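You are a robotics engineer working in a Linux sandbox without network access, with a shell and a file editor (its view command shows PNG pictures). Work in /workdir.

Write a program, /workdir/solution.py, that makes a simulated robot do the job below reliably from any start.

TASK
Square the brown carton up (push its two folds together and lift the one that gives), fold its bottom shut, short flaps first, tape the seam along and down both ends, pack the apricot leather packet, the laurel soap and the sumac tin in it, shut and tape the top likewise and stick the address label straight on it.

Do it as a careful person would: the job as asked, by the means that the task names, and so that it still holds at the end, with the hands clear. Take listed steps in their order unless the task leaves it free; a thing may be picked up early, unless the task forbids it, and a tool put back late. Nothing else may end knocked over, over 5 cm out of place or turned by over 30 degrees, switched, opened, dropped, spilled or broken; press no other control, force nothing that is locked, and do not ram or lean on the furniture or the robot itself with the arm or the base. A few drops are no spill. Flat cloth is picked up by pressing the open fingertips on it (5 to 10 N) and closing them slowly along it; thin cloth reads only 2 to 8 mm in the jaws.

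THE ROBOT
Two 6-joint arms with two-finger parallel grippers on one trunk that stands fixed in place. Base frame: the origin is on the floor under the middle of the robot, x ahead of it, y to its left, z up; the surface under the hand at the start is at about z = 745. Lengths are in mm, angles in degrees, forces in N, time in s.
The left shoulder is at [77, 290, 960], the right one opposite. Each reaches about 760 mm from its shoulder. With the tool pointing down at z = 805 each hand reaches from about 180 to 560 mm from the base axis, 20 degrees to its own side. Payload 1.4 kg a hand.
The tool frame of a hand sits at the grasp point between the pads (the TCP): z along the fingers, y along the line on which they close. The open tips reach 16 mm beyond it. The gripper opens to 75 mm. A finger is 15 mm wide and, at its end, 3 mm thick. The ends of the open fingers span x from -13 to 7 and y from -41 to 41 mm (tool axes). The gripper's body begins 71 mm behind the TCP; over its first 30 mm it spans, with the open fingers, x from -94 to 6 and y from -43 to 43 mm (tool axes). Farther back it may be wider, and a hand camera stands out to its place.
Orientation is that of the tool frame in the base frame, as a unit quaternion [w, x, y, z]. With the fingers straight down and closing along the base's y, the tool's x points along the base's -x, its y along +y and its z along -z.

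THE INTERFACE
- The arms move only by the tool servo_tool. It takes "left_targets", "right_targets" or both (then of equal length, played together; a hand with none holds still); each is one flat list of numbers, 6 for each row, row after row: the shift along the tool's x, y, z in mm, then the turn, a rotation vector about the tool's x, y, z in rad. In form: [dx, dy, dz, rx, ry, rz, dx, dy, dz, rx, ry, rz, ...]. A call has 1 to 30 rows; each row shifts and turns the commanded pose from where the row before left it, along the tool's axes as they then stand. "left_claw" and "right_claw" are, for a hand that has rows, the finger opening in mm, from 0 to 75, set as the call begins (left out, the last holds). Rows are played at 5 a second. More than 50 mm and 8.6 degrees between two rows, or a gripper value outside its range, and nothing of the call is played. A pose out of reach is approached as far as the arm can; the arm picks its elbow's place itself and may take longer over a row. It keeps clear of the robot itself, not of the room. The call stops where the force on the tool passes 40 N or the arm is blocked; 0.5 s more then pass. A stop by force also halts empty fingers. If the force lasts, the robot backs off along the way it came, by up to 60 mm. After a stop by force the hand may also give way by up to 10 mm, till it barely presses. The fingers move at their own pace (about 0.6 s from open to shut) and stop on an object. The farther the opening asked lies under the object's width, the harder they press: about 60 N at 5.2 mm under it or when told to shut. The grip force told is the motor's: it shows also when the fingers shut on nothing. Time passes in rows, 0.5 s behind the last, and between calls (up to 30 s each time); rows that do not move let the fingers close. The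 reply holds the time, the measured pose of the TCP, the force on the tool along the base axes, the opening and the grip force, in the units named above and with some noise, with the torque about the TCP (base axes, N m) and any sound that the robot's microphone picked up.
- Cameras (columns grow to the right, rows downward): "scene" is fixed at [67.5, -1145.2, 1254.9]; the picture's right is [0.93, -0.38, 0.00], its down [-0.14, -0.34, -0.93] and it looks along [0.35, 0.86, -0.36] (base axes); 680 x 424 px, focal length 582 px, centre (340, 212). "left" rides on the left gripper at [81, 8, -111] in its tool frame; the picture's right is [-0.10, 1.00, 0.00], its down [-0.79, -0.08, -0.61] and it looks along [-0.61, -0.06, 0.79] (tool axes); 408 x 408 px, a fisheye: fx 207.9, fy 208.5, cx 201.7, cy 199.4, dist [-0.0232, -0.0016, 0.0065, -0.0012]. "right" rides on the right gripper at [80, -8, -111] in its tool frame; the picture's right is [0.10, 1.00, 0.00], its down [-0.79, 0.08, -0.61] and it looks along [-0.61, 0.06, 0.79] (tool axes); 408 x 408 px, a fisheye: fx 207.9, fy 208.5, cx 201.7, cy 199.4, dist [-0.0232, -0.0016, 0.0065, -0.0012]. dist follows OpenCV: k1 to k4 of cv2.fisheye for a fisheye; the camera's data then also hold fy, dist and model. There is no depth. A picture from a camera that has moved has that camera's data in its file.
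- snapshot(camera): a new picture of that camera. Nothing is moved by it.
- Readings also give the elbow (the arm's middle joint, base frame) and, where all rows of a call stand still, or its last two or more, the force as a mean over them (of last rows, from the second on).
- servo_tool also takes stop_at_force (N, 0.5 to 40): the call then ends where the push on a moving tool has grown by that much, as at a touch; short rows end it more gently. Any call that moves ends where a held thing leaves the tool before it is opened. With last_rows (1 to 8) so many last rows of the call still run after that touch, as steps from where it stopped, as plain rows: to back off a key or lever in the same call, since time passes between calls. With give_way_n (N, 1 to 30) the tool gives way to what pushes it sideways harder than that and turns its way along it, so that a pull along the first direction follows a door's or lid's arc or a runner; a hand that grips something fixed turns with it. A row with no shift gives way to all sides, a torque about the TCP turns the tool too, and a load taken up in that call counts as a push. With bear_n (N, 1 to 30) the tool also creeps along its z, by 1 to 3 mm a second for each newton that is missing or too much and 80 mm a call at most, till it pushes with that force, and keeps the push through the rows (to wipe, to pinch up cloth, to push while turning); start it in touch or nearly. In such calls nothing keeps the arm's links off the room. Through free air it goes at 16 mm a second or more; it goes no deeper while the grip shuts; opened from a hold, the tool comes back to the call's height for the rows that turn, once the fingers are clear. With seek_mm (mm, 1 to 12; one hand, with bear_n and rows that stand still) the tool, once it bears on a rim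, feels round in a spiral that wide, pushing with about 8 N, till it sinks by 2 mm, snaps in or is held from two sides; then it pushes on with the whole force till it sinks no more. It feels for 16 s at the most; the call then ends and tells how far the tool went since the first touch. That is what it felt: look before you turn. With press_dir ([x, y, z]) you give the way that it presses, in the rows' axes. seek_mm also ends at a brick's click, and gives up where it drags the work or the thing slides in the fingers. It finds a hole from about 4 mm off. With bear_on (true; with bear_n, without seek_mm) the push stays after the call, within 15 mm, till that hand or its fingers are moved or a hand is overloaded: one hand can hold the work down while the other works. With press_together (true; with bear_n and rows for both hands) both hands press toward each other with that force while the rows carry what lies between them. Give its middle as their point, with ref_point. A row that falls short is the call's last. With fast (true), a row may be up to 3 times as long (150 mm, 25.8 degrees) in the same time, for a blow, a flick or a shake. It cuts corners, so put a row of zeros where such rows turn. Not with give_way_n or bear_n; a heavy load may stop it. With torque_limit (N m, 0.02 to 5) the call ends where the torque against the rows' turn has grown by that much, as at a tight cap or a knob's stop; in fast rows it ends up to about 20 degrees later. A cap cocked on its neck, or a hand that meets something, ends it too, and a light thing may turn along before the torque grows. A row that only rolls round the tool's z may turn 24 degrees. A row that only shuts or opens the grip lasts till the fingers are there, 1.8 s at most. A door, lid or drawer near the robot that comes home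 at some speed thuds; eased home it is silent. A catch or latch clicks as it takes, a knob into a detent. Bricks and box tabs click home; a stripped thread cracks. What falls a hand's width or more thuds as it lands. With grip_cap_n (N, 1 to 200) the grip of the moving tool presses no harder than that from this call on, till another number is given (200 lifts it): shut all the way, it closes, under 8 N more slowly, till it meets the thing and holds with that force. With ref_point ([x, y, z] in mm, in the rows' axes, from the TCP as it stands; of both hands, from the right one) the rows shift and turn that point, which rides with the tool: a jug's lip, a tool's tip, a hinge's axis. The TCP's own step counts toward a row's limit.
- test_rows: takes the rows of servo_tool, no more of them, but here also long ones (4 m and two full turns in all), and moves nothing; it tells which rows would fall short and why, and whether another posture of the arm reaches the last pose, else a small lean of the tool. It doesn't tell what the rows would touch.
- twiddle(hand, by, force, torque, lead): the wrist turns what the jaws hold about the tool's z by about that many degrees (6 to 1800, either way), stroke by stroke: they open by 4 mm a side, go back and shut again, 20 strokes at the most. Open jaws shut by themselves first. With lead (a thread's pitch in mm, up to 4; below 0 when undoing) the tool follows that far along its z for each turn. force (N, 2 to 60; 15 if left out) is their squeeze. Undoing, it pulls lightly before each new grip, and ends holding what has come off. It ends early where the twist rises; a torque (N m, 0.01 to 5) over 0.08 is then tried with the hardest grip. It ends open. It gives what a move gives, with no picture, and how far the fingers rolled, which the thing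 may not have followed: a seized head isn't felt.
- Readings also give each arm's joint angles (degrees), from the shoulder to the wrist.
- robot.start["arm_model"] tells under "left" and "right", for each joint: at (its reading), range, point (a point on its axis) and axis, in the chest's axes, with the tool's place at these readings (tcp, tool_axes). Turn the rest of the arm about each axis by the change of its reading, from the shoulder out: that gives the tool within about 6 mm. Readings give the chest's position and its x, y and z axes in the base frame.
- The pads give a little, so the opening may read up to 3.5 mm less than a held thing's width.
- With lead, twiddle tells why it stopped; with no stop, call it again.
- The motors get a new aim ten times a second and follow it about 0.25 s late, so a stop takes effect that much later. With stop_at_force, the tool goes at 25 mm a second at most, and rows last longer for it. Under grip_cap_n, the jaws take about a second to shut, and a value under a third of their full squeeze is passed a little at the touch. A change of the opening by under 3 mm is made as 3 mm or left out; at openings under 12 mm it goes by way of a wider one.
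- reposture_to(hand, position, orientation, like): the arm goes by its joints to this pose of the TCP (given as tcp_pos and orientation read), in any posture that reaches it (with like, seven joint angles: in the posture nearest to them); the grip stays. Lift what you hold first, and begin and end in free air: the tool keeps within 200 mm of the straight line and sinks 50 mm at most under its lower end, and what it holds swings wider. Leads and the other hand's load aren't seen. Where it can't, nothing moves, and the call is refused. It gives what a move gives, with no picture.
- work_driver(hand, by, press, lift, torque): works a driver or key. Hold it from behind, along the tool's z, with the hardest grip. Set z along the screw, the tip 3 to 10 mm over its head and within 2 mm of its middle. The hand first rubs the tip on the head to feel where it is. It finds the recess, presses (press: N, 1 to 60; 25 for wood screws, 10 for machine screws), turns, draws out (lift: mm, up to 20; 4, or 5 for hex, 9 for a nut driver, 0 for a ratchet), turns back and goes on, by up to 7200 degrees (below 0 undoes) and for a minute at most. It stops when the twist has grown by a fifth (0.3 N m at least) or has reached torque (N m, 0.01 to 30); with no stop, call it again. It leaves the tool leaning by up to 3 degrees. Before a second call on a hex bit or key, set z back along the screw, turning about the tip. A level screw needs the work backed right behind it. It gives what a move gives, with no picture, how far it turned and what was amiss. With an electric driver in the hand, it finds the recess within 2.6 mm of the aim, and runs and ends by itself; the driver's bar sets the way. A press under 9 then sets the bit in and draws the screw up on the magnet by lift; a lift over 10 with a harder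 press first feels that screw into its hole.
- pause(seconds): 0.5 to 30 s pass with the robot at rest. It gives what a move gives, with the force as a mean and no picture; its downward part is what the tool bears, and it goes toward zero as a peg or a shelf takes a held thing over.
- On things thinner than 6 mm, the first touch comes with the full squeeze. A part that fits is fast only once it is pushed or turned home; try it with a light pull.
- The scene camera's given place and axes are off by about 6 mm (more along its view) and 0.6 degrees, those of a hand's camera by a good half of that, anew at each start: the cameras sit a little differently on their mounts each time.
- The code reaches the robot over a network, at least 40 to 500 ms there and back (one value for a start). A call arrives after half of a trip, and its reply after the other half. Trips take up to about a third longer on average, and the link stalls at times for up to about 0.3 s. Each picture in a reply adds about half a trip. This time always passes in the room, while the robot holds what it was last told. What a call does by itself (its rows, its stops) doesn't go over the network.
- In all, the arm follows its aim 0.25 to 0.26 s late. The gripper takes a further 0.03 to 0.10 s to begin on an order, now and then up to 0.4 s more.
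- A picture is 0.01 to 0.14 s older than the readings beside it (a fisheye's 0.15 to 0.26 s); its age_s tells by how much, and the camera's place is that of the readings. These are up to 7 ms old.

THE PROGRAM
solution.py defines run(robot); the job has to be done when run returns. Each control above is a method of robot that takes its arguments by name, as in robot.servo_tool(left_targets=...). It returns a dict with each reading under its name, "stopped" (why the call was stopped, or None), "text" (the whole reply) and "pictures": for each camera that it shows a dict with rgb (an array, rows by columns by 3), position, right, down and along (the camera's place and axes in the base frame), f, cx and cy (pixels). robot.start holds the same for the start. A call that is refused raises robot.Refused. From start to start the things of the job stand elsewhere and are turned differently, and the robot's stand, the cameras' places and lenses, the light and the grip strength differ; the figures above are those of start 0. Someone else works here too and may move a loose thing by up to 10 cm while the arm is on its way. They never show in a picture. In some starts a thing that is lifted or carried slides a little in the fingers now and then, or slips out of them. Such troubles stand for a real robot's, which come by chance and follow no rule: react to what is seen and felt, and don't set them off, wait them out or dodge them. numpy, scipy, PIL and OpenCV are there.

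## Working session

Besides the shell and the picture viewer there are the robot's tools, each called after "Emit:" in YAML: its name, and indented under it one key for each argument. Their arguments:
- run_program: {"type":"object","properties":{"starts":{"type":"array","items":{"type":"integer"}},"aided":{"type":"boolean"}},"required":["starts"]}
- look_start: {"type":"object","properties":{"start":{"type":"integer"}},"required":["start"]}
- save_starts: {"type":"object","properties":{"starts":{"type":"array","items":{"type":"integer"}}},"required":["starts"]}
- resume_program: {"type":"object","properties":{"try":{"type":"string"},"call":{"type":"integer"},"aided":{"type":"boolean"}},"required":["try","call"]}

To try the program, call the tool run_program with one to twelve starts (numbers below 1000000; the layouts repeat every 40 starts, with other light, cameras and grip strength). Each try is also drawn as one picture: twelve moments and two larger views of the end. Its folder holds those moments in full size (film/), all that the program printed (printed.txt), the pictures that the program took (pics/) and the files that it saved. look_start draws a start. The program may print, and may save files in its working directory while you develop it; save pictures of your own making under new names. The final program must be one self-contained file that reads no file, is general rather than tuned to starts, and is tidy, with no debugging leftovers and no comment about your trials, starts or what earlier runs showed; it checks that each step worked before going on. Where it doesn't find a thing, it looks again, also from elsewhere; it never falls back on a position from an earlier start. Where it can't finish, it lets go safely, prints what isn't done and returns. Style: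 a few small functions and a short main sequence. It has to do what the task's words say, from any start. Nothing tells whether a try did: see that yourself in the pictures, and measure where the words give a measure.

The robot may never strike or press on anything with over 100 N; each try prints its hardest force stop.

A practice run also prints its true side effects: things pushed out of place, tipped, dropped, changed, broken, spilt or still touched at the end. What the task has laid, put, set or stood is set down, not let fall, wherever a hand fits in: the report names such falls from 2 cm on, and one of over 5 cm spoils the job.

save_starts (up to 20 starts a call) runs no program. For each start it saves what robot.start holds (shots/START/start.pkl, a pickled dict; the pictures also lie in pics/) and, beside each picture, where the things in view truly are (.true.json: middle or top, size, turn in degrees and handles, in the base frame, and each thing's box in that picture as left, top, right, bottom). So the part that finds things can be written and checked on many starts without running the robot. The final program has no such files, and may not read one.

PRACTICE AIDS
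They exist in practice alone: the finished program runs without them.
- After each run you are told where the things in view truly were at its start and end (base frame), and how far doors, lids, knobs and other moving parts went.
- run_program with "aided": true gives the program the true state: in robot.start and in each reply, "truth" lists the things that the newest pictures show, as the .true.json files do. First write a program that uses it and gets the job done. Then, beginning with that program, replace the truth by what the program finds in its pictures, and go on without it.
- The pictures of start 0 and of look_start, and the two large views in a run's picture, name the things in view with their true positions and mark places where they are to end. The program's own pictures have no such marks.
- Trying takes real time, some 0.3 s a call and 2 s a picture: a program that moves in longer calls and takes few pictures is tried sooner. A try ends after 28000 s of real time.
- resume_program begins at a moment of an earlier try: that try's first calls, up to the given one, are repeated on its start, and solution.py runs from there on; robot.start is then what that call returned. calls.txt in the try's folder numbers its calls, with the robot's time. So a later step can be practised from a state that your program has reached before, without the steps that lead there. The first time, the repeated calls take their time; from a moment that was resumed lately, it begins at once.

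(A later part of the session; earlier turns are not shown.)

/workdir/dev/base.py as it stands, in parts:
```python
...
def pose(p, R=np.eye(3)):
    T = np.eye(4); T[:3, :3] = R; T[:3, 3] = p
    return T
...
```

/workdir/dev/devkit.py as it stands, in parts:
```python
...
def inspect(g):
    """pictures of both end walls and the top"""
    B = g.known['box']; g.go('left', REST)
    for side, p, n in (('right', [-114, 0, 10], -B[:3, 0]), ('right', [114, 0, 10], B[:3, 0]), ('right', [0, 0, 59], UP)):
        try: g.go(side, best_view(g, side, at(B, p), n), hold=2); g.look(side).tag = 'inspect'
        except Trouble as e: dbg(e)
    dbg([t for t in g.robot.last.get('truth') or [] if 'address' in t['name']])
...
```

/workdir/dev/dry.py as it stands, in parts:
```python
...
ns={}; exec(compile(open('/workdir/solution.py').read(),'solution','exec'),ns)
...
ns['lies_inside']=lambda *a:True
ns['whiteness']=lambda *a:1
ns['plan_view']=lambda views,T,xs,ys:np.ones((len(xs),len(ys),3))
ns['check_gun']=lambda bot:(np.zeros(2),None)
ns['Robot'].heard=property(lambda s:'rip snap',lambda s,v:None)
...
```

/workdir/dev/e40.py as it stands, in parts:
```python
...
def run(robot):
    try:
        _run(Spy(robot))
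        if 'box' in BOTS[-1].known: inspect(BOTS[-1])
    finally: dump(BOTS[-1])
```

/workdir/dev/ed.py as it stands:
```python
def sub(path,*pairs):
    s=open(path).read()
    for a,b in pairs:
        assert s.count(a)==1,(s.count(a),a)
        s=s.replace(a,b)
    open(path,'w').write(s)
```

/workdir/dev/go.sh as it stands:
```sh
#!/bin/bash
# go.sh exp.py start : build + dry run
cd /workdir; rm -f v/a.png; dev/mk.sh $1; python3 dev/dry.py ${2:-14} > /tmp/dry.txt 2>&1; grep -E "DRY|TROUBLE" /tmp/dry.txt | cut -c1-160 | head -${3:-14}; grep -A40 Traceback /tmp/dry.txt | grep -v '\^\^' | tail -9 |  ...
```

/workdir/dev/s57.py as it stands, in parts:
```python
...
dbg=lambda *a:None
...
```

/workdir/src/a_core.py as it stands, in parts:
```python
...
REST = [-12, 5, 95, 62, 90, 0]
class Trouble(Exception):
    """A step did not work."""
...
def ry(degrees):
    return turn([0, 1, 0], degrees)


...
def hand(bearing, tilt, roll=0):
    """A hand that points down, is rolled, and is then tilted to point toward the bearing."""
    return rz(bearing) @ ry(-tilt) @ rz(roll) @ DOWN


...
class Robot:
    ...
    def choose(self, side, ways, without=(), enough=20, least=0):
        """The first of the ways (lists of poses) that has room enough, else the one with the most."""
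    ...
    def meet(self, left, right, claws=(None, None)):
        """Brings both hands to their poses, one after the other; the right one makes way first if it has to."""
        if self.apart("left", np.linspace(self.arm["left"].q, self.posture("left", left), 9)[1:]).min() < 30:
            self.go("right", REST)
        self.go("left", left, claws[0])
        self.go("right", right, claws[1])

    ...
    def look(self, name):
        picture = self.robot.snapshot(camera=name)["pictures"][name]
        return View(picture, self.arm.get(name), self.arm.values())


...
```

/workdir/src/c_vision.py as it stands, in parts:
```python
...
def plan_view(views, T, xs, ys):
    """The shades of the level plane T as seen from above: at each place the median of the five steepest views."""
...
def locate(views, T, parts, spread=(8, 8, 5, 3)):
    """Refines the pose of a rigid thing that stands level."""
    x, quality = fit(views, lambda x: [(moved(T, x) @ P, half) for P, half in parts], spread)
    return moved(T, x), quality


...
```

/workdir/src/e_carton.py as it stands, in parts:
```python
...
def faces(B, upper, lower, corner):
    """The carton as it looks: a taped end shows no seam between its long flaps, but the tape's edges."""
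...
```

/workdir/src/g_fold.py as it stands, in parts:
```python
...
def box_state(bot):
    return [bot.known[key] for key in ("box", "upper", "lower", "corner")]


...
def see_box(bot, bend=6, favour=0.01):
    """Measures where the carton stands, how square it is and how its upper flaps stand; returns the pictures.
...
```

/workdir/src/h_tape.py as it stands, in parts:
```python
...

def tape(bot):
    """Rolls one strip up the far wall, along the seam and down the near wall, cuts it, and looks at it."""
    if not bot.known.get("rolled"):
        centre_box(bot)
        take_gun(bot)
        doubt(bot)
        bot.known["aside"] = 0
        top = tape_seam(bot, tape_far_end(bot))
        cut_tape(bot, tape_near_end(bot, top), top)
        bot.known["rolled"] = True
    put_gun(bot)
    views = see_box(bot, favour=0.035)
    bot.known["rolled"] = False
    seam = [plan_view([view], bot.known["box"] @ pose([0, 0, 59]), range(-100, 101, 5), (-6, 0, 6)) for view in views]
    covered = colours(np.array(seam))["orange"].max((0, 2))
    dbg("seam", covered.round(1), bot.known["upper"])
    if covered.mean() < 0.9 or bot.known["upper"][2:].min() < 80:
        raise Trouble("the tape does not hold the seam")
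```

```bash
cd /workdir; tail -24 src/h_tape.py; cd dev; python3 - <<'P'
from ed import sub
sub('/workdir/src/h_tape.py',
('''def tape(bot):
''','''def tape_down_end(bot, end):
    """Looks at the far (1) or the near (-1) wall, and tells over how many mm of it the tape shows."""
    (B, *shape), R = box_state(bot), hand(-100, 55, -35) if end > 0 else hand(-70, 45)
    ways = ([B @ pose([end * out, 160, 150] - R @ [81, 0, -111], R)] for out in (204, 180, 160))
    bot.meet(bot.choose("left", ways, ("right",), enough=30)[0], REST)
    views = [bot.look("left")]
    edge = locate(views, B, faces(np.eye(4), *shape), (4, 4, 1, 2))[0] @ pose([end * 113.6, 0, 59], ry(90))
    yellow = plan_view(views, edge, range(1, 56, 2), (-8, 0, 8, -50, -42, 42, 50))[..., 1]
    dbg("end", end, (100 * (yellow[:, :3].mean(1) - yellow[:, 3:].mean(1))).round().astype(int).tolist())
    return 2 * np.count_nonzero(yellow[:, :3].mean(1) - yellow[:, 3:].mean(1) > 0.12)


def tape(bot):
'''),
('''    views = see_box(bot, favour=0.035)
''','''    views = see_box(bot, favour=0.035)
    ends = [tape_down_end(bot, end) for end in (1, -1)]
'''),
('''        raise Trouble("the tape does not hold the seam")
''','''        raise Trouble("the tape does not hold the seam")
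    if min(ends) < 30:
        raise Trouble("the tape does not run down both ends")
'''))
sub('/workdir/dev/dry.py',("ns['whiteness']=lambda *a:1\n","ns['whiteness']=lambda *a:1\n_tde=ns['tape_down_end']; ns['tape_down_end']=lambda *a:_tde(*a)+50\n"))
sub('/workdir/dev/e40.py',("        if 'box' in BOTS[-1].known: inspect(BOTS[-1])\n",""))
P
cd ..; cat dev/e39.py; time dev/go.sh dev/e40.py 10
```

```text
    roll(bot, end - 18, top - 40, 55)
    roll(bot, end - 18, top + 50, 50)
    roll(bot, end - 8, top + 95, 44)
    lift_off(bot)


def tape(bot):
    """Rolls one strip up the far wall, along the seam and down the near wall, cuts it, and looks at it."""
    if not bot.known.get("rolled"):
        centre_box(bot)
        take_gun(bot)
        doubt(bot)
        bot.known["aside"] = 0
        top = tape_seam(bot, tape_far_end(bot))
        cut_tape(bot, tape_near_end(bot, top), top)
        bot.known["rolled"] = True
    put_gun(bot)
    views = see_box(bot, favour=0.035)
    bot.known["rolled"] = False
    seam = [plan_view([view], bot.known["box"] @ pose([0, 0, 59]), range(-100, 101, 5), (-6, 0, 6)) for view in views]
    covered = colours(np.array(seam))["orange"].max((0, 2))
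    dbg("seam", covered.round(1), bot.known["upper"])
    if covered.mean() < 0.9 or bot.known["upper"][2:].min() < 80:
        raise Trouble("the tape does not hold the seam")
def run(robot): stages(robot, *ALL)
DRY: grip_gun 287 room right gun -14 [ 421. -469.  769.]
DRY: lay_gun 348 room right gun -14 [ 419. -470.  766.]
DRY: grip_gun 625 room right gun -14 [ 421. -469.  769.]
DRY: lay_gun 683 room right gun -14 [ 419. -470.  766.]
TROUBLE Done.
built
real	1m3.171s
user	1m2.400s
sys	0m0.563s
```

Emit:
run_program:
  starts: [1012,1013,1014,1015,1016,1017,1020,1022,1023,1024,1035,1039]
  aided: true

```text
start 1012: the program ran to its end; ended at 2117 s after 828 calls; force stops 0; side effects: none; picture: runs/093_start1012/film.png
truly, at the start (base frame, mm): apricot leather packet middle [453.0, 384.0, 760.0], turned -163.0 degrees; brown carton inside top [454.0, -32.0, 823.0], turned -87.0 degrees; laurel soap middle [398.0, -347.0, 766.0], turned -82.0 degrees; sumac tin middle [498.0, -338.0, 763.0], turned -86.0 degrees; address label middle [492.0, 252.0, 825.0], turned -163.0 degrees; brown carton back bottom flap middle [417.0, -184.0, 756.0], turned to 0.0 degrees (shut 90.0, open 0.0); brown carton right bottom flap middle [423.0, -219.0, 749.0], turned to -0.0 degrees (shut 90.0, open 0.0); brown carton front bottom flap middle [410.0, -34.0, 747.0], turned to 0.0 degrees (shut 90.0, open 0.0); brown carton left bottom flap middle [412.0, 1.0, 753.0], turned to 0.0 degrees (shut 90.0, open 0.0); brown carton back wall middle [511.0, -179.0, 756.0], turned to 178.0 degrees (shut 90.0, open 0.0); brown carton right wall middle [513.0, -214.0, 749.0], turned to 2.0 degrees (shut 90.0, open 0.0); brown carton left wall middle [502.0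, 6.0, 753.0], turned to 2.0 degrees (shut 90.0, open 0.0); label feeder middle [502.0, 220.0, 787.0], turned -163.0 degrees; brown carton back top flap middle [605.0, -174.0, 756.0], turned to 0.0 degrees (shut 90.0, open 0.0); brown carton right top flap middle [602.0, -210.0, 749.0], turned to -0.0 degrees (shut 90.0, open 0.0); label tray middle [480.0, 293.0, 751.0], turned -163.0 degrees
truly, at the end (base frame, mm): brown carton middle [482.0, -132.0, 802.0], turned -169.0 degrees; address label middle [454.0, -17.0, 861.0], turned 101.0 degrees; red tape gun middle [466.0, -470.0, 779.0], turned 2.0 degrees; tape gun tray middle [467.0, -420.0, 751.0], turned -86.0 degrees; label tray middle [481.0, 293.0, 751.0], turned -163.0 degrees; label feeder middle [502.0, 220.0, 787.0], turned -163.0 degrees; balcony door left sash middle [589.0, 541.0, 1107.0], slid to 0.0 (shut 0.0, open 600.0); brown carton front top flap middle [474.0, -94.0, 858.0], turned to 90.4 degrees (shut 90.0, open 0.0); brown carton right top flap middle [391.0, -70.0, 851.0], turned to 94.3 degrees (shut 90.0, open 0.0); brown carton right wall middle [354.0, -79.0, 802.0], turned to 87.4 degrees (shut 90.0, open 0.0); brown carton back top flap middle [453.0, -20.0, 858.0], turned to 90.4 degrees (shut 90.0, open 0.0); brown carton left top flap middle [536.0, -44.0, 851.0], turned to 94.9 degrees (shut 90.0, open 0.0); brown carton back wall middle [445.0, 18.0, 802.0], turned to 92.6 degrees (shut 90.0, open 0.0); brown carton left wall middle [573.0, -35.0, 802.0], turned to 87.4 degrees (shut 90.0, open 0.0)
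truly, parts that move: brown carton back bottom flap turns from 90 (shut) to 0 (open) degrees: 0 at the start, -59.6 to 90.5 on the way, 90 at the end; brown carton right bottom flap turns from 90 (shut) to 0 (open) degrees: -0 at the start, -0.1 to 159.7 on the way, 90 at the end; brown carton front bottom flap turns from 90 (shut) to 0 (open) degrees: 0 at the start, 0 to 90.4 on the way, 90 at the end; brown carton left bottom flap turns from 90 (shut) to 0 (open) degrees: 0 at the start, 0 to 152.5 on the way, 89.7 at the end; brown carton back wall turns from 90 (shut) to 0 (open) degrees: 178 at the start, 45 to 178 on the way, 92.6 at the end; brown carton right wall turns from 90 (shut) to 0 (open) degrees: 2 at the start, 2 to 135 on the way, 87.4 at the end; brown carton left wall turns from 90 (shut) to 0 (open) degrees: 2 at the start, 2 to 135 on the way, 87.4 at the end; brown carton back top flap turns from 90 (shut) to 0 (open) degrees: 0 at the start, -7.4 to 90.4 on the way, 90.4 at the end
828 Done.

start 1013: the program ran to its end; ended at 2002 s after 808 calls; force stops 0; side effects: none; picture: runs/093_start1013/film.png
truly, at the start (base frame, mm): apricot leather packet middle [555.0, 328.0, 760.0], turned 111.0 degrees; brown carton inside top [395.0, 10.0, 823.0], turned -108.0 degrees; laurel soap middle [347.0, -355.0, 766.0], turned -84.0 degrees; sumac tin middle [446.0, -349.0, 763.0], turned -88.0 degrees; address label middle [427.0, 278.0, 825.0], turned 111.0 degrees; brown carton back bottom flap middle [307.0, -118.0, 756.0], turned to 0.0 degrees (shut 90.0, open 0.0); brown carton right bottom flap middle [299.0, -153.0, 749.0], turned to -0.0 degrees (shut 90.0, open 0.0); brown carton back wall middle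 [396.0, -147.0, 756.0], turned to 178.0 degrees (shut 90.0, open 0.0); brown carton left bottom flap middle [368.0, 56.0, 753.0], turned to 0.0 degrees (shut 90.0, open 0.0); label feeder middle [396.0, 266.0, 787.0], turned 111.0 degrees; brown carton right wall middle [385.0, -181.0, 749.0], turned to 2.0 degrees (shut 90.0, open 0.0); brown carton front bottom flap middle [353.0, 24.0, 747.0], turned to 0.0 degrees (shut 90.0, open 0.0); brown carton left wall middle [454.0, 28.0, 753.0], turned to 2.0 degrees (shut 90.0, open 0.0); brown carton back top flap middle [485.0, -177.0, 756.0], turned to 0.0 degrees (shut 90.0, open 0.0); brown carton right top flap middle [470.0, -209.0, 749.0], turned to -0.0 degrees (shut 90.0, open 0.0); label tray middle [467.0, 294.0, 751.0], turned 111.0 degrees
truly, at the end (base frame, mm): brown carton middle [468.0, -132.0, 802.0], turned -168.0 degrees; address label middle [436.0, -21.0, 860.0], turned 104.0 degrees; label feeder middle [396.0, 266.0, 787.0], turned 111.0 degrees; red tape gun middle [413.0, -481.0, 779.0], turned 1.0 degrees; tape gun tray middle [415.0, -436.0, 751.0], turned -88.0 degrees; label tray middle [467.0, 294.0, 751.0], turned 111.0 degrees; balcony door left sash middle [589.0, 541.0, 1107.0], slid to 0.0 (shut 0.0, open 600.0); brown carton front top flap middle [460.0, -95.0, 858.0], turned to 90.5 degrees (shut 90.0, open 0.0); brown carton right top flap middle [376.0, -72.0, 849.0], turned to 97.2 degrees (shut 90.0, open 0.0); brown carton right wall middle [339.0, -82.0, 802.0], turned to 87.5 degrees (shut 90.0, open 0.0); brown carton back top flap middle [437.0, -21.0, 858.0], turned to 90.5 degrees (shut 90.0, open 0.0); brown carton left top flap middle [521.0, -43.0, 848.0], turned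 to 98.6 degrees (shut 90.0, open 0.0); brown carton back wall middle [429.0, 17.0, 802.0], turned to 92.5 degrees (shut 90.0, open 0.0); brown carton left wall middle [558.0, -33.0, 802.0], turned to 87.5 degrees (shut 90.0, open 0.0)
truly, parts that move: brown carton back bottom flap turns from 90 (shut) to 0 (open) degrees: 0 at the start, -59.6 to 90.5 on the way, 90 at the end; brown carton right bottom flap turns from 90 (shut) to 0 (open) degrees: -0 at the start, -0.1 to 161.3 on the way, 90 at the end; brown carton back wall turns from 90 (shut) to 0 (open) degrees: 178 at the start, 45 to 178 on the way, 92.5 at the end; brown carton left bottom flap turns from 90 (shut) to 0 (open) degrees: 0 at the start, 0 to 156.2 on the way, 89.7 at the end; brown carton right wall turns from 90 (shut) to 0 (open) degrees: 2 at the start, 2 to 135 on the way, 87.5 at the end; brown carton front bottom flap turns from 90 (shut) to 0 (open) degrees: 0 at the start, 0 to 90.5 on the way, 90 at the end; brown carton left wall turns from 90 (shut) to 0 (open) degrees: 2 at the start, 2 to 135 on the way, 87.5 at the end; brown carton back top flap turns from 90 (shut) to 0 (open) degrees: 0 at the start, -8.3 to 90.5 on the way, 90.5 at the end
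82 hook_flap: what the right hand held has slipped out
808 Done.

start 1014: the program ran to its end; ended at 1855 s after 785 calls; force stops 0; side effects: none; picture: runs/093_start1014/film.png
truly, at the start (base frame, mm): apricot leather packet middle [402.0, 390.0, 760.0], turned -170.0 degrees; brown carton inside top [446.0, -24.0, 823.0], turned -90.0 degrees; laurel soap middle [360.0, -362.0, 766.0], turned -90.0 degrees; sumac tin middle [460.0, -366.0, 763.0], turned -94.0 degrees; address label middle [427.0, 255.0, 825.0], turned -170.0 degrees; label feeder middle [433.0, 222.0, 787.0], turned -170.0 degrees; brown carton back bottom flap middle [402.0, -174.0, 756.0], turned to 0.0 degrees (shut 90.0, open 0.0); brown carton right bottom flap middle [406.0, -209.0, 749.0], turned to -0.0 degrees (shut 90.0, open 0.0); brown carton left bottom flap middle [406.0, 11.0, 753.0], turned to 0.0 degrees (shut 90.0, open 0.0); brown carton front bottom flap middle [402.0, -24.0, 747.0], turned to 0.0 degrees (shut 90.0, open 0.0); brown carton back wall middle [496.0, -173.0, 756.0], turned to 178.0 degrees (shut 90.0, open 0.0); brown carton right wall middle [496.0, -209.0, 749.0], turned to 2.0 degrees (shut 90.0, open 0.0); brown carton left wall middle [495.0, 12.0, 753.0], turned to 2.0 degrees (shut 90.0, open 0.0); label tray middle [420.0, 297.0, 751.0], turned -170.0 degrees; brown carton back top flap middle [590.0, -173.0, 756.0], turned to 0.0 degrees (shut 90.0, open 0.0); brown carton left top flap middle [585.0, 12.0, 753.0], turned to 0.0 degrees (shut 90.0, open 0.0)
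truly, at the end (base frame, mm): brown carton middle [482.0, -118.0, 802.0], turned -164.0 degrees; address label middle [439.0, -9.0, 860.0], turned 107.0 degrees; red tape gun middle [411.0, -492.0, 779.0], turned -4.0 degrees; label tray middle [421.0, 298.0, 751.0], turned -170.0 degrees; label feeder middle [434.0, 223.0, 787.0], turned -170.0 degrees; tape gun tray middle [420.0, -449.0, 751.0], turned -94.0 degrees; balcony door left sash middle [589.0, 541.0, 1107.0], slid to 0.0 (shut 0.0, open 600.0); brown carton front top flap middle [471.0, -81.0, 858.0], turned to 90.5 degrees (shut 90.0, open 0.0); brown carton right top flap middle [386.0, -64.0, 851.0], turned to 94.4 degrees (shut 90.0, open 0.0); brown carton right wall middle [350.0, -76.0, 802.0], turned to 87.5 degrees (shut 90.0, open 0.0); brown carton back top flap middle [444.0, -9.0, 858.0], turned to 90.4 degrees (shut 90.0, open 0.0); brown carton left top flap middle [529.0, -25.0, 847.0], turned to 100.2 degrees (shut 90.0, open 0.0); brown carton back wall middle [433.0, 28.0, 802.0], turned to 92.5 degrees (shut 90.0, open 0.0); brown carton left wall middle [565.0, -13.0, 802.0], turned to 87.5 degrees (shut 90.0, open 0.0)
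truly, parts that move: brown carton back bottom flap turns from 90 (shut) to 0 (open) degrees: 0 at the start, -60 to 90.6 on the way, 90 at the end; brown carton right bottom flap turns from 90 (shut) to 0 (open) degrees: -0 at the start, -0 to 162.8 on the way, 89.7 at the end; brown carton left bottom flap turns from 90 (shut) to 0 (open) degrees: 0 at the start, 0 to 155.2 on the way, 89.7 at the end; brown carton front bottom flap turns from 90 (shut) to 0 (open) degrees: 0 at the start, 0 to 90.4 on the way, 90 at the end; brown carton back wall turns from 90 (shut) to 0 (open) degrees: 178 at the start, 45 to 178 on the way, 92.5 at the end; brown carton right wall turns from 90 (shut) to 0 (open) degrees: 2 at the start, 2 to 135 on the way, 87.5 at the end; brown carton left wall turns from 90 (shut) to 0 (open) degrees: 2 at the start, 2 to 135 on the way, 87.5 at the end; brown carton back top flap turns from 90 (shut) to 0 (open) degrees: 0 at the start, -7.9 to 90.4 on the way, 90.4 at the end
355 lay_on_end: the left hand was stopped on its way
785 Done.

start 1015: the program ran to its end; ended at 1693 s after 779 calls; force stops 0; side effects: none; picture: runs/093_start1015/film.png
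truly, at the start (base frame, mm): brown carton middle [443.0, -47.0, 747.0], turned -96.0 degrees; apricot leather packet middle [491.0, 377.0, 760.0], turned 176.0 degrees; brown carton inside top [393.0, -41.0, 823.0], turned -96.0 degrees; laurel soap middle [388.0, -364.0, 766.0], turned -92.0 degrees; sumac tin middle [487.0, -372.0, 763.0], turned -96.0 degrees; address label middle [481.0, 239.0, 825.0], turned 176.0 degrees; brown carton back bottom flap middle [333.0, -185.0, 756.0], turned to 0.0 degrees (shut 90.0, open 0.0); brown carton right bottom flap middle [333.0, -221.0, 749.0], turned to -0.0 degrees (shut 90.0, open 0.0); brown carton back wall middle [426.0, -196.0, 756.0], turned to 178.0 degrees (shut 90.0, open 0.0); brown carton front bottom flap middle [350.0, -36.0, 747.0], turned to 0.0 degrees (shut 90.0, open 0.0); brown carton right wall middle [422.0, -231.0, 749.0], turned to 2.0 degrees (shut 90.0, open 0.0); brown carton left bottom flap middle [357.0, -2.0, 753.0], turned to 0.0 degrees (shut 90.0, open 0.0); brown carton left wall middle [447.0, -12.0, 753.0], turned to 2.0 degrees (shut 90.0, open 0.0); brown carton back top flap middle [519.0, -206.0, 756.0], turned to 0.0 degrees (shut 90.0, open 0.0); brown carton right top flap middle [512.0, -241.0, 749.0], turned to -0.0 degrees (shut 90.0, open 0.0); balcony door left sash middle [589.0, 541.0, 1107.0], slid to 0.0 (shut 0.0, open 600.0)
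truly, at the end (base frame, mm): brown carton middle [453.0, -108.0, 802.0], turned -164.0 degrees; address label middle [413.0, 0.0, 861.0], turned 107.0 degrees; red tape gun middle [439.0, -498.0, 779.0], turned -6.0 degrees; tape gun tray middle [445.0, -453.0, 751.0], turned -96.0 degrees; label tray middle [484.0, 282.0, 751.0], turned 176.0 degrees; label feeder middle [479.0, 206.0, 787.0], turned 176.0 degrees; balcony door left sash middle [589.0, 541.0, 1107.0], slid to 0.0 (shut 0.0, open 600.0); brown carton front top flap middle [443.0, -71.0, 858.0], turned to 90.4 degrees (shut 90.0, open 0.0); brown carton right top flap middle [357.0, -55.0, 851.0], turned to 95.5 degrees (shut 90.0, open 0.0); brown carton right wall middle [321.0, -67.0, 802.0], turned to 87.5 degrees (shut 90.0, open 0.0); brown carton back top flap middle [414.0, 1.0, 858.0], turned to 90.4 degrees (shut 90.0, open 0.0); brown carton left top flap middle [500.0, -16.0, 849.0], turned to 98.2 degrees (shut 90.0, open 0.0); brown carton back wall middle [404.0, 38.0, 802.0], turned to 92.5 degrees (shut 90.0, open 0.0); pane tray middle [500.0, -403.0, 595.0], turned -90.0 degrees; brown carton left wall middle [536.0, -3.0, 802.0], turned to 87.5 degrees (shut 90.0, open 0.0)
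truly, parts that move: brown carton back bottom flap turns from 90 (shut) to 0 (open) degrees: 0 at the start, -62.2 to 90.6 on the way, 90 at the end; brown carton right bottom flap turns from 90 (shut) to 0 (open) degrees: -0 at the start, -0.1 to 164.8 on the way, 90 at the end; brown carton back wall turns from 90 (shut) to 0 (open) degrees: 178 at the start, 45 to 178 on the way, 92.5 at the end; brown carton front bottom flap turns from 90 (shut) to 0 (open) degrees: 0 at the start, 0 to 90.5 on the way, 90 at the end; brown carton right wall turns from 90 (shut) to 0 (open) degrees: 2 at the start, 2 to 135 on the way, 87.5 at the end; brown carton left bottom flap turns from 90 (shut) to 0 (open) degrees: 0 at the start, 0 to 156.9 on the way, 89.7 at the end; brown carton left wall turns from 90 (shut) to 0 (open) degrees: 2 at the start, 2 to 135 on the way, 87.5 at the end; brown carton back top flap turns from 90 (shut) to 0 (open) degrees: 0 at the start, -7.6 to 90.5 on the way, 90.4 at the end
779 Done.

start 1016: the program ran to its end; ended at 1862 s after 818 calls; force stops 0; side effects: none; picture: runs/093_start1016/film.png
truly, at the start (base frame, mm): apricot leather packet middle [512.0, 205.0, 760.0], turned 25.0 degrees; brown carton inside top [447.0, -25.0, 823.0], turned -102.0 degrees; laurel soap middle [419.0, -349.0, 766.0], turned -99.0 degrees; sumac tin middle [517.0, -369.0, 763.0], turned -103.0 degrees; address label middle [454.0, 330.0, 825.0], turned 25.0 degrees; label feeder middle [440.0, 360.0, 787.0], turned 25.0 degrees; brown carton back bottom flap middle [372.0, -162.0, 756.0], turned to 0.0 degrees (shut 90.0, open 0.0); balcony door left sash middle [589.0, 541.0, 1107.0], slid to 0.0 (shut 0.0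, open 600.0); brown carton front bottom flap middle [404.0, -15.0, 747.0], turned to 0.0 degrees (shut 90.0, open 0.0); label tray middle [472.0, 291.0, 751.0], turned 25.0 degrees; brown carton left bottom flap middle [415.0, 18.0, 753.0], turned to 0.0 degrees (shut 90.0, open 0.0); brown carton back wall middle [463.0, -182.0, 756.0], turned to 178.0 degrees (shut 90.0, open 0.0); brown carton left wall middle [503.0, -1.0, 753.0], turned to 2.0 degrees (shut 90.0, open 0.0); brown carton back top flap middle [555.0, -202.0, 756.0], turned to 0.0 degrees (shut 90.0, open 0.0)
truly, at the end (base frame, mm): brown carton middle [460.0, -139.0, 802.0], turned -164.0 degrees; address label middle [418.0, -30.0, 861.0], turned -75.0 degrees; label feeder middle [440.0, 360.0, 787.0], turned 25.0 degrees; red tape gun middle [449.0, -494.0, 779.0], turned -14.0 degrees; label tray middle [472.0, 291.0, 751.0], turned 25.0 degrees; tape gun tray middle [464.0, -444.0, 751.0], turned -103.0 degrees; balcony door left sash middle [589.0, 541.0, 1107.0], slid to 0.0 (shut 0.0, open 600.0); brown carton front top flap middle [449.0, -103.0, 858.0], turned to 90.4 degrees (shut 90.0, open 0.0); brown carton right top flap middle [364.0, -86.0, 851.0], turned to 94.9 degrees (shut 90.0, open 0.0); brown carton right wall middle [328.0, -98.0, 802.0], turned to 87.5 degrees (shut 90.0, open 0.0); brown carton back top flap middle [421.0, -30.0, 858.0], turned to 90.4 degrees (shut 90.0, open 0.0); brown carton left top flap middle [506.0, -47.0, 849.0], turned to 97.4 degrees (shut 90.0, open 0.0); brown carton back wall middle [410.0, 6.0, 802.0], turned to 92.5 degrees (shut 90.0, open 0.0); brown carton left wall middle [542.0, -35.0, 802.0], turned to 87.5 degrees (shut 90.0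, open 0.0)
truly, parts that move: brown carton back bottom flap turns from 90 (shut) to 0 (open) degrees: 0 at the start, -60.7 to 90.5 on the way, 90 at the end; balcony door left sash slides from 0 (shut) to 600 (open) mm: 0 at the start, 0 to 0 on the way, 0 at the end; brown carton front bottom flap turns from 90 (shut) to 0 (open) degrees: 0 at the start, 0 to 90.4 on the way, 90 at the end; brown carton left bottom flap turns from 90 (shut) to 0 (open) degrees: 0 at the start, 0 to 152.7 on the way, 89.7 at the end; brown carton back wall turns from 90 (shut) to 0 (open) degrees: 178 at the start, 45 to 178 on the way, 92.5 at the end; brown carton left wall turns from 90 (shut) to 0 (open) degrees: 2 at the start, 2 to 135 on the way, 87.5 at the end; brown carton back top flap turns from 90 (shut) to 0 (open) degrees: 0 at the start, -8.2 to 90.4 on the way, 90.4 at the end; brown carton left top flap turns from 90 (shut) to 0 (open) degrees: 0 at the start, -3.8 to 160.2 on the way, 97.4 at the end
370 lay_on_end: the left hand was stopped on its way
495 what the right hand held has slipped out
818 Done.

start 1017: the program ran to its end; ended at 654 s after 263 calls; force stops 0; side effects: none; picture: runs/093_start1017/film.png
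truly, at the start (base frame, mm): apricot leather packet middle [475.0, 269.0, 760.0], turned -79.0 degrees; brown carton inside top [413.0, 11.0, 823.0], turned -114.0 degrees; laurel soap middle [357.0, -364.0, 766.0], turned -89.0 degrees; sumac tin middle [457.0, -367.0, 763.0], turned -93.0 degrees; address label middle [611.0, 296.0, 825.0], turned -79.0 degrees; brown carton back bottom flap middle [311.0, -107.0, 756.0], turned to 0.0 degrees (shut 90.0, open 0.0); brown carton right bottom flap middle [301.0, -141.0, 749.0], turned to -0.0 degrees (shut 90.0, open 0.0); brown carton back wall middle [397.0, -146.0, 756.0], turned to 178.0 degrees (shut 90.0, open 0.0); brown carton right wall middle [383.0, -178.0, 749.0], turned to 2.0 degrees (shut 90.0, open 0.0); brown carton left bottom flap middle [391.0, 60.0, 753.0], turned to 0.0 degrees (shut 90.0, open 0.0); brown carton front bottom flap middle [373.0, 29.0, 747.0], turned to 0.0 degrees (shut 90.0, open 0.0); brown carton back top flap middle [483.0, -184.0, 756.0], turned to 0.0 degrees (shut 90.0, open 0.0); brown carton right top flap middle [465.0, -215.0, 749.0], turned to -0.0 degrees (shut 90.0, open 0.0); brown carton left wall middle [473.0, 23.0, 753.0], turned to 2.0 degrees (shut 90.0, open 0.0); brown carton front top flap middle [544.0, -47.0, 747.0], turned to 0.0 degrees (shut 90.0, open 0.0); brown carton left top flap middle [555.0, -14.0, 753.0], turned to 0.0 degrees (shut 90.0, open 0.0)
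truly, at the end (base frame, mm): brown carton middle [362.0, -168.0, 876.0], turned 11.0 degrees; apricot leather packet middle [475.0, 269.0, 760.0], turned -79.0 degrees; brown carton inside top [346.0, -93.0, 926.0], turned 11.0 degrees; laurel soap middle [357.0, -364.0, 766.0], turned -89.0 degrees; sumac tin middle [457.0, -367.0, 763.0], turned -93.0 degrees; address label middle [611.0, 296.0, 825.0], turned -79.0 degrees; brown carton front bottom flap middle [362.0, -168.0, 970.0], turned to 0.2 degrees (shut 90.0, open 0.0); red tape gun middle [415.0, -495.0, 779.0], turned -3.0 degrees; tape gun tray middle [418.0, -451.0, 751.0], turned -93.0 degrees; balcony door left sash middle [589.0, 541.0, 1107.0], slid to 0.0 (shut 0.0, open 600.0); brown carton left bottom flap middle [237.0, -115.0, 966.0], turned to -1.4 degrees (shut 90.0, open 0.0); brown carton front top flap middle [362.0, -167.0, 783.0], turned to 1.2 degrees (shut 90.0, open 0.0); brown carton left wall middle [238.0, -114.0, 876.0], turned to 88.9 degrees (shut 90.0, open 0.0); brown carton right bottom flap middle [457.0, -70.0, 966.0], turned to -0.0 degrees (shut 90.0, open 0.0); label tray middle [568.0, 287.0, 751.0], turned -79.0 degrees; brown carton right wall middle [457.0, -70.0, 876.0], turned to 88.9 degrees (shut 90.0, open 0.0)
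truly, parts that move: brown carton back bottom flap turns from 90 (shut) to 0 (open) degrees: 0 at the start, -58.4 to 0 on the way, -24.2 at the end; brown carton right bottom flap turns from 90 (shut) to 0 (open) degrees: -0 at the start, -0 to -0 on the way, -0 at the end; brown carton back wall turns from 90 (shut) to 0 (open) degrees: 178 at the start, 45 to 178 on the way, 91.1 at the end; brown carton right wall turns from 90 (shut) to 0 (open) degrees: 2 at the start, 2 to 135 on the way, 88.9 at the end; brown carton left bottom flap turns from 90 (shut) to 0 (open) degrees: 0 at the start, -1.7 to 0 on the way, -1.4 at the end; brown carton front bottom flap turns from 90 (shut) to 0 (open) degrees: 0 at the start, 0 to 0.2 on the way, 0.2 at the end; brown carton back top flap turns from 90 (shut) to 0 (open) degrees: 0 at the start, -0.9 to 0 on the way, -0.1 at the end; brown carton right top flap turns from 90 (shut) to 0 (open) degrees: -0 at the start, -0 to 0.9 on the way, 0.8 at the end
158 fold_short: the left flap is not between the fingers
198 fold_short: the near flap is not between the fingers
223 fold_short: the near flap is not between the fingers
246 fold_short: the left flap is not between the fingers
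255 GAVE UP fold_short
263 Not done: folding its bottom shut; taping its bottom; turning it over; packing it; folding its top shut; taping its top; sticking the label on

start 1020: the program ran to its end; ended at 1983 s after 770 calls; force stops 0; side effects: none; picture: runs/093_start1020/film.png
truly, at the start (base frame, mm): apricot leather packet middle [360.0, 362.0, 760.0], turned -135.0 degrees; brown carton inside top [391.0, -32.0, 823.0], turned -94.0 degrees; laurel soap middle [349.0, -347.0, 766.0], turned -85.0 degrees; sumac tin middle [449.0, -343.0, 763.0], turned -89.0 degrees; address label middle [458.0, 265.0, 825.0], turned -135.0 degrees; brown carton back bottom flap middle [337.0, -179.0, 756.0], turned to 0.0 degrees (shut 90.0, open 0.0); brown carton right bottom flap middle [338.0, -214.0, 749.0], turned to -0.0 degrees (shut 90.0, open 0.0); brown carton back wall middle [431.0, -185.0, 756.0], turned to 178.0 degrees (shut 90.0, open 0.0); brown carton front bottom flap middle [347.0, -29.0, 747.0], turned to 0.0 degrees (shut 90.0, open 0.0); brown carton left bottom flap middle [353.0, 6.0, 753.0], turned to 0.0 degrees (shut 90.0, open 0.0); brown carton right wall middle [428.0, -220.0, 749.0], turned to 2.0 degrees (shut 90.0, open 0.0); label feeder middle [481.0, 241.0, 787.0], turned -135.0 degrees; brown carton left wall middle [443.0, 0.0, 753.0], turned to 2.0 degrees (shut 90.0, open 0.0); label tray middle [427.0, 295.0, 751.0], turned -135.0 degrees; brown carton back top flap middle [524.0, -191.0, 756.0], turned to 0.0 degrees (shut 90.0, open 0.0); brown carton front top flap middle [534.0, -42.0, 747.0], turned to 0.0 degrees (shut 90.0, open 0.0)
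truly, at the end (base frame, mm): brown carton middle [482.0, -119.0, 802.0], turned -168.0 degrees; address label middle [457.0, -8.0, 860.0], turned 104.0 degrees; red tape gun middle [412.0, -471.0, 779.0], turned 0.0 degrees; tape gun tray middle [417.0, -429.0, 751.0], turned -89.0 degrees; label tray middle [428.0, 295.0, 751.0], turned -135.0 degrees; label feeder middle [482.0, 242.0, 787.0], turned -135.0 degrees; balcony door left sash middle [589.0, 541.0, 1107.0], slid to 0.0 (shut 0.0, open 600.0); brown carton front top flap middle [474.0, -82.0, 858.0], turned to 90.4 degrees (shut 90.0, open 0.0); brown carton right top flap middle [390.0, -59.0, 849.0], turned to 97.1 degrees (shut 90.0, open 0.0); brown carton right wall middle [353.0, -69.0, 802.0], turned to 87.5 degrees (shut 90.0, open 0.0); brown carton front bottom flap middle [474.0, -82.0, 747.0], turned to 90.0 degrees (shut 90.0, open 0.0); brown carton back wall middle [443.0, 29.0, 802.0], turned to 92.5 degrees (shut 90.0, open 0.0); brown carton back top flap middle [451.0, -8.0, 858.0], turned to 90.5 degrees (shut 90.0, open 0.0); brown carton left top flap middle [535.0, -31.0, 851.0], turned to 95.0 degrees (shut 90.0, open 0.0); brown carton left wall middle [572.0, -21.0, 802.0], turned to 87.5 degrees (shut 90.0, open 0.0)
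truly, parts that move: brown carton back bottom flap turns from 90 (shut) to 0 (open) degrees: 0 at the start, -61.7 to 90.5 on the way, 90 at the end; brown carton right bottom flap turns from 90 (shut) to 0 (open) degrees: -0 at the start, -0.1 to 158.1 on the way, 90 at the end; brown carton back wall turns from 90 (shut) to 0 (open) degrees: 178 at the start, 45 to 178 on the way, 92.5 at the end; brown carton front bottom flap turns from 90 (shut) to 0 (open) degrees: 0 at the start, 0 to 90.5 on the way, 90 at the end; brown carton left bottom flap turns from 90 (shut) to 0 (open) degrees: 0 at the start, 0 to 158 on the way, 89.7 at the end; brown carton right wall turns from 90 (shut) to 0 (open) degrees: 2 at the start, 2 to 135 on the way, 87.5 at the end; brown carton left wall turns from 90 (shut) to 0 (open) degrees: 2 at the start, 2 to 135 on the way, 87.5 at the end; brown carton back top flap turns from 90 (shut) to 0 (open) degrees: 0 at the start, -7.9 to 90.5 on the way, 90.5 at the end
770 Done.

start 1022: the program ran to its end; ended at 1637 s after 745 calls; force stops 0; side effects: none; picture: runs/093_start1022/film.png
truly, at the start (base frame, mm): apricot leather packet middle [494.0, 357.0, 760.0], turned 135.0 degrees; brown carton inside top [423.0, -32.0, 823.0], turned -96.0 degrees; laurel soap middle [380.0, -350.0, 766.0], turned -95.0 degrees; sumac tin middle [479.0, -363.0, 763.0], turned -99.0 degrees; address label middle [395.0, 260.0, 825.0], turned 135.0 degrees; brown carton back bottom flap middle [363.0, -176.0, 756.0], turned to 0.0 degrees (shut 90.0, open 0.0); brown carton right bottom flap middle [363.0, -212.0, 749.0], turned to -0.0 degrees (shut 90.0, open 0.0); brown carton left bottom flap middle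 [387.0, 7.0, 753.0], turned to 0.0 degrees (shut 90.0, open 0.0); label feeder middle [372.0, 237.0, 787.0], turned 135.0 degrees; brown carton front bottom flap middle [379.0, -27.0, 747.0], turned to 0.0 degrees (shut 90.0, open 0.0); brown carton back wall middle [456.0, -186.0, 756.0], turned to 178.0 degrees (shut 90.0, open 0.0); brown carton right wall middle [452.0, -222.0, 749.0], turned to 2.0 degrees (shut 90.0, open 0.0); brown carton left wall middle [476.0, -3.0, 753.0], turned to 2.0 degrees (shut 90.0, open 0.0); brown carton back top flap middle [549.0, -197.0, 756.0], turned to 0.0 degrees (shut 90.0, open 0.0); brown carton right top flap middle [542.0, -231.0, 749.0], turned to -0.0 degrees (shut 90.0, open 0.0); label tray middle [426.0, 290.0, 751.0], turned 135.0 degrees
truly, at the end (base frame, mm): brown carton middle [483.0, -148.0, 802.0], turned -165.0 degrees; apricot leather packet middle [478.0, -108.0, 762.0], turned -165.0 degrees; laurel soap middle [457.0, -39.0, 766.0], turned -163.0 degrees; address label middle [395.0, 260.0, 825.0], turned 135.0 degrees; label feeder middle [372.0, 237.0, 787.0], turned 135.0 degrees; red tape gun middle [423.0, -487.0, 779.0], turned -10.0 degrees; label tray middle [426.0, 290.0, 751.0], turned 135.0 degrees; tape gun tray middle [432.0, -442.0, 751.0], turned -99.0 degrees; brown carton front top flap middle [482.0, -144.0, 896.0], turned to 6.0 degrees (shut 90.0, open 0.0); brown carton right top flap middle [351.0, -104.0, 892.0], turned to -1.4 degrees (shut 90.0, open 0.0); balcony door left sash middle [589.0, 541.0, 1107.0], slid to 0.0 (shut 0.0, open 600.0); brown carton right wall middle [352.0, -103.0, 803.0], turned to 87.5 degrees (shut 90.0, open 0.0); brown carton right bottom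 flap middle [388.0, -92.0, 751.0], turned to 89.7 degrees (shut 90.0, open 0.0); brown carton back top flap middle [437.0, -1.0, 897.0], turned to -0.4 degrees (shut 90.0, open 0.0); brown carton left top flap middle [567.0, -45.0, 892.0], turned to 1.4 degrees (shut 90.0, open 0.0); brown carton back wall middle [437.0, -1.0, 803.0], turned to 92.5 degrees (shut 90.0, open 0.0)
truly, parts that move: brown carton back bottom flap turns from 90 (shut) to 0 (open) degrees: 0 at the start, -62.2 to 90.6 on the way, 89.9 at the end; brown carton right bottom flap turns from 90 (shut) to 0 (open) degrees: -0 at the start, -0.1 to 162.8 on the way, 89.7 at the end; brown carton left bottom flap turns from 90 (shut) to 0 (open) degrees: 0 at the start, 0 to 154.6 on the way, 89.7 at the end; brown carton front bottom flap turns from 90 (shut) to 0 (open) degrees: 0 at the start, 0 to 90.5 on the way, 89.9 at the end; brown carton back wall turns from 90 (shut) to 0 (open) degrees: 178 at the start, 45 to 178 on the way, 92.5 at the end; brown carton right wall turns from 90 (shut) to 0 (open) degrees: 2 at the start, 2 to 135 on the way, 87.5 at the end; brown carton left wall turns from 90 (shut) to 0 (open) degrees: 2 at the start, 2 to 135 on the way, 87.5 at the end; brown carton back top flap turns from 90 (shut) to 0 (open) degrees: 0 at the start, -1.4 to 2.5 on the way, -0.4 at the end
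530 fold_short: the far flap does not fold
581 fold_short: the far flap does not fold
651 fold_short: the far flap does not fold
721 fold_short: the far flap does not fold
731 GAVE UP fold_short
745 Not done: folding its top shut; taping its top; sticking the label on

start 1023: the program ran to its end; ended at 2044 s after 853 calls; force stops 0; side effects: none; picture: runs/093_start1023/film.png
truly, at the start (base frame, mm): apricot leather packet middle [514.0, 251.0, 760.0], turned 94.0 degrees; brown carton inside top [400.0, -35.0, 823.0], turned -118.0 degrees; laurel soap middle [350.0, -377.0, 766.0], turned -94.0 degrees; sumac tin middle [450.0, -388.0, 763.0], turned -98.0 degrees; address label middle [376.0, 242.0, 825.0], turned 94.0 degrees; brown carton back bottom flap middle [291.0, -148.0, 756.0], turned to 0.0 degrees (shut 90.0, open 0.0); brown carton right bottom flap middle [278.0, -181.0, 749.0], turned to -0.0 degrees (shut 90.0, open 0.0); brown carton back wall middle [374.0, -191.0, 756.0], turned to 178.0 degrees (shut 90.0, open 0.0); brown carton right wall middle [358.0, -223.0, 749.0], turned to 2.0 degrees (shut 90.0, open 0.0); brown carton left bottom flap middle [380.0, 14.0, 753.0], turned to 0.0 degrees (shut 90.0, open 0.0); brown carton front bottom flap middle [360.0, -15.0, 747.0], turned to 0.0 degrees (shut 90.0, open 0.0); label feeder middle [343.0, 240.0, 787.0], turned 94.0 degrees; brown carton back top flap middle [457.0, -235.0, 756.0], turned to 0.0 degrees (shut 90.0, open 0.0); brown carton right top flap middle [437.0, -264.0, 749.0], turned to -0.0 degrees (shut 90.0, open 0.0); brown carton left wall middle [460.0, -27.0, 753.0], turned to 2.0 degrees (shut 90.0, open 0.0); brown carton front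 top flap middle [527.0, -102.0, 747.0], turned to 0.0 degrees (shut 90.0, open 0.0)
truly, at the end (base frame, mm): brown carton middle [473.0, -131.0, 802.0], turned -166.0 degrees; address label middle [440.0, -17.0, 860.0], turned 106.0 degrees; label feeder middle [343.0, 240.0, 787.0], turned 94.0 degrees; red tape gun middle [396.0, -511.0, 779.0], turned -7.0 degrees; tape gun tray middle [403.0, -470.0, 751.0], turned -97.0 degrees; label tray middle [419.0, 245.0, 751.0], turned 94.0 degrees; balcony door left sash middle [589.0, 541.0, 1107.0], slid to 0.0 (shut 0.0, open 600.0); brown carton front top flap middle [464.0, -94.0, 858.0], turned to 90.4 degrees (shut 90.0, open 0.0); brown carton right top flap middle [380.0, -73.0, 852.0], turned to 93.9 degrees (shut 90.0, open 0.0); brown carton right wall middle [343.0, -84.0, 802.0], turned to 87.5 degrees (shut 90.0, open 0.0); brown carton back top flap middle [440.0, -20.0, 858.0], turned to 90.4 degrees (shut 90.0, open 0.0); brown carton left top flap middle [524.0, -41.0, 849.0], turned to 97.1 degrees (shut 90.0, open 0.0); brown carton back wall middle [431.0, 17.0, 802.0], turned to 92.5 degrees (shut 90.0, open 0.0); carton leaflet middle [724.0, -189.0, 878.0], turned -87.0 degrees; brown carton left wall middle [561.0, -30.0, 802.0], turned to 87.5 degrees (shut 90.0, open 0.0)
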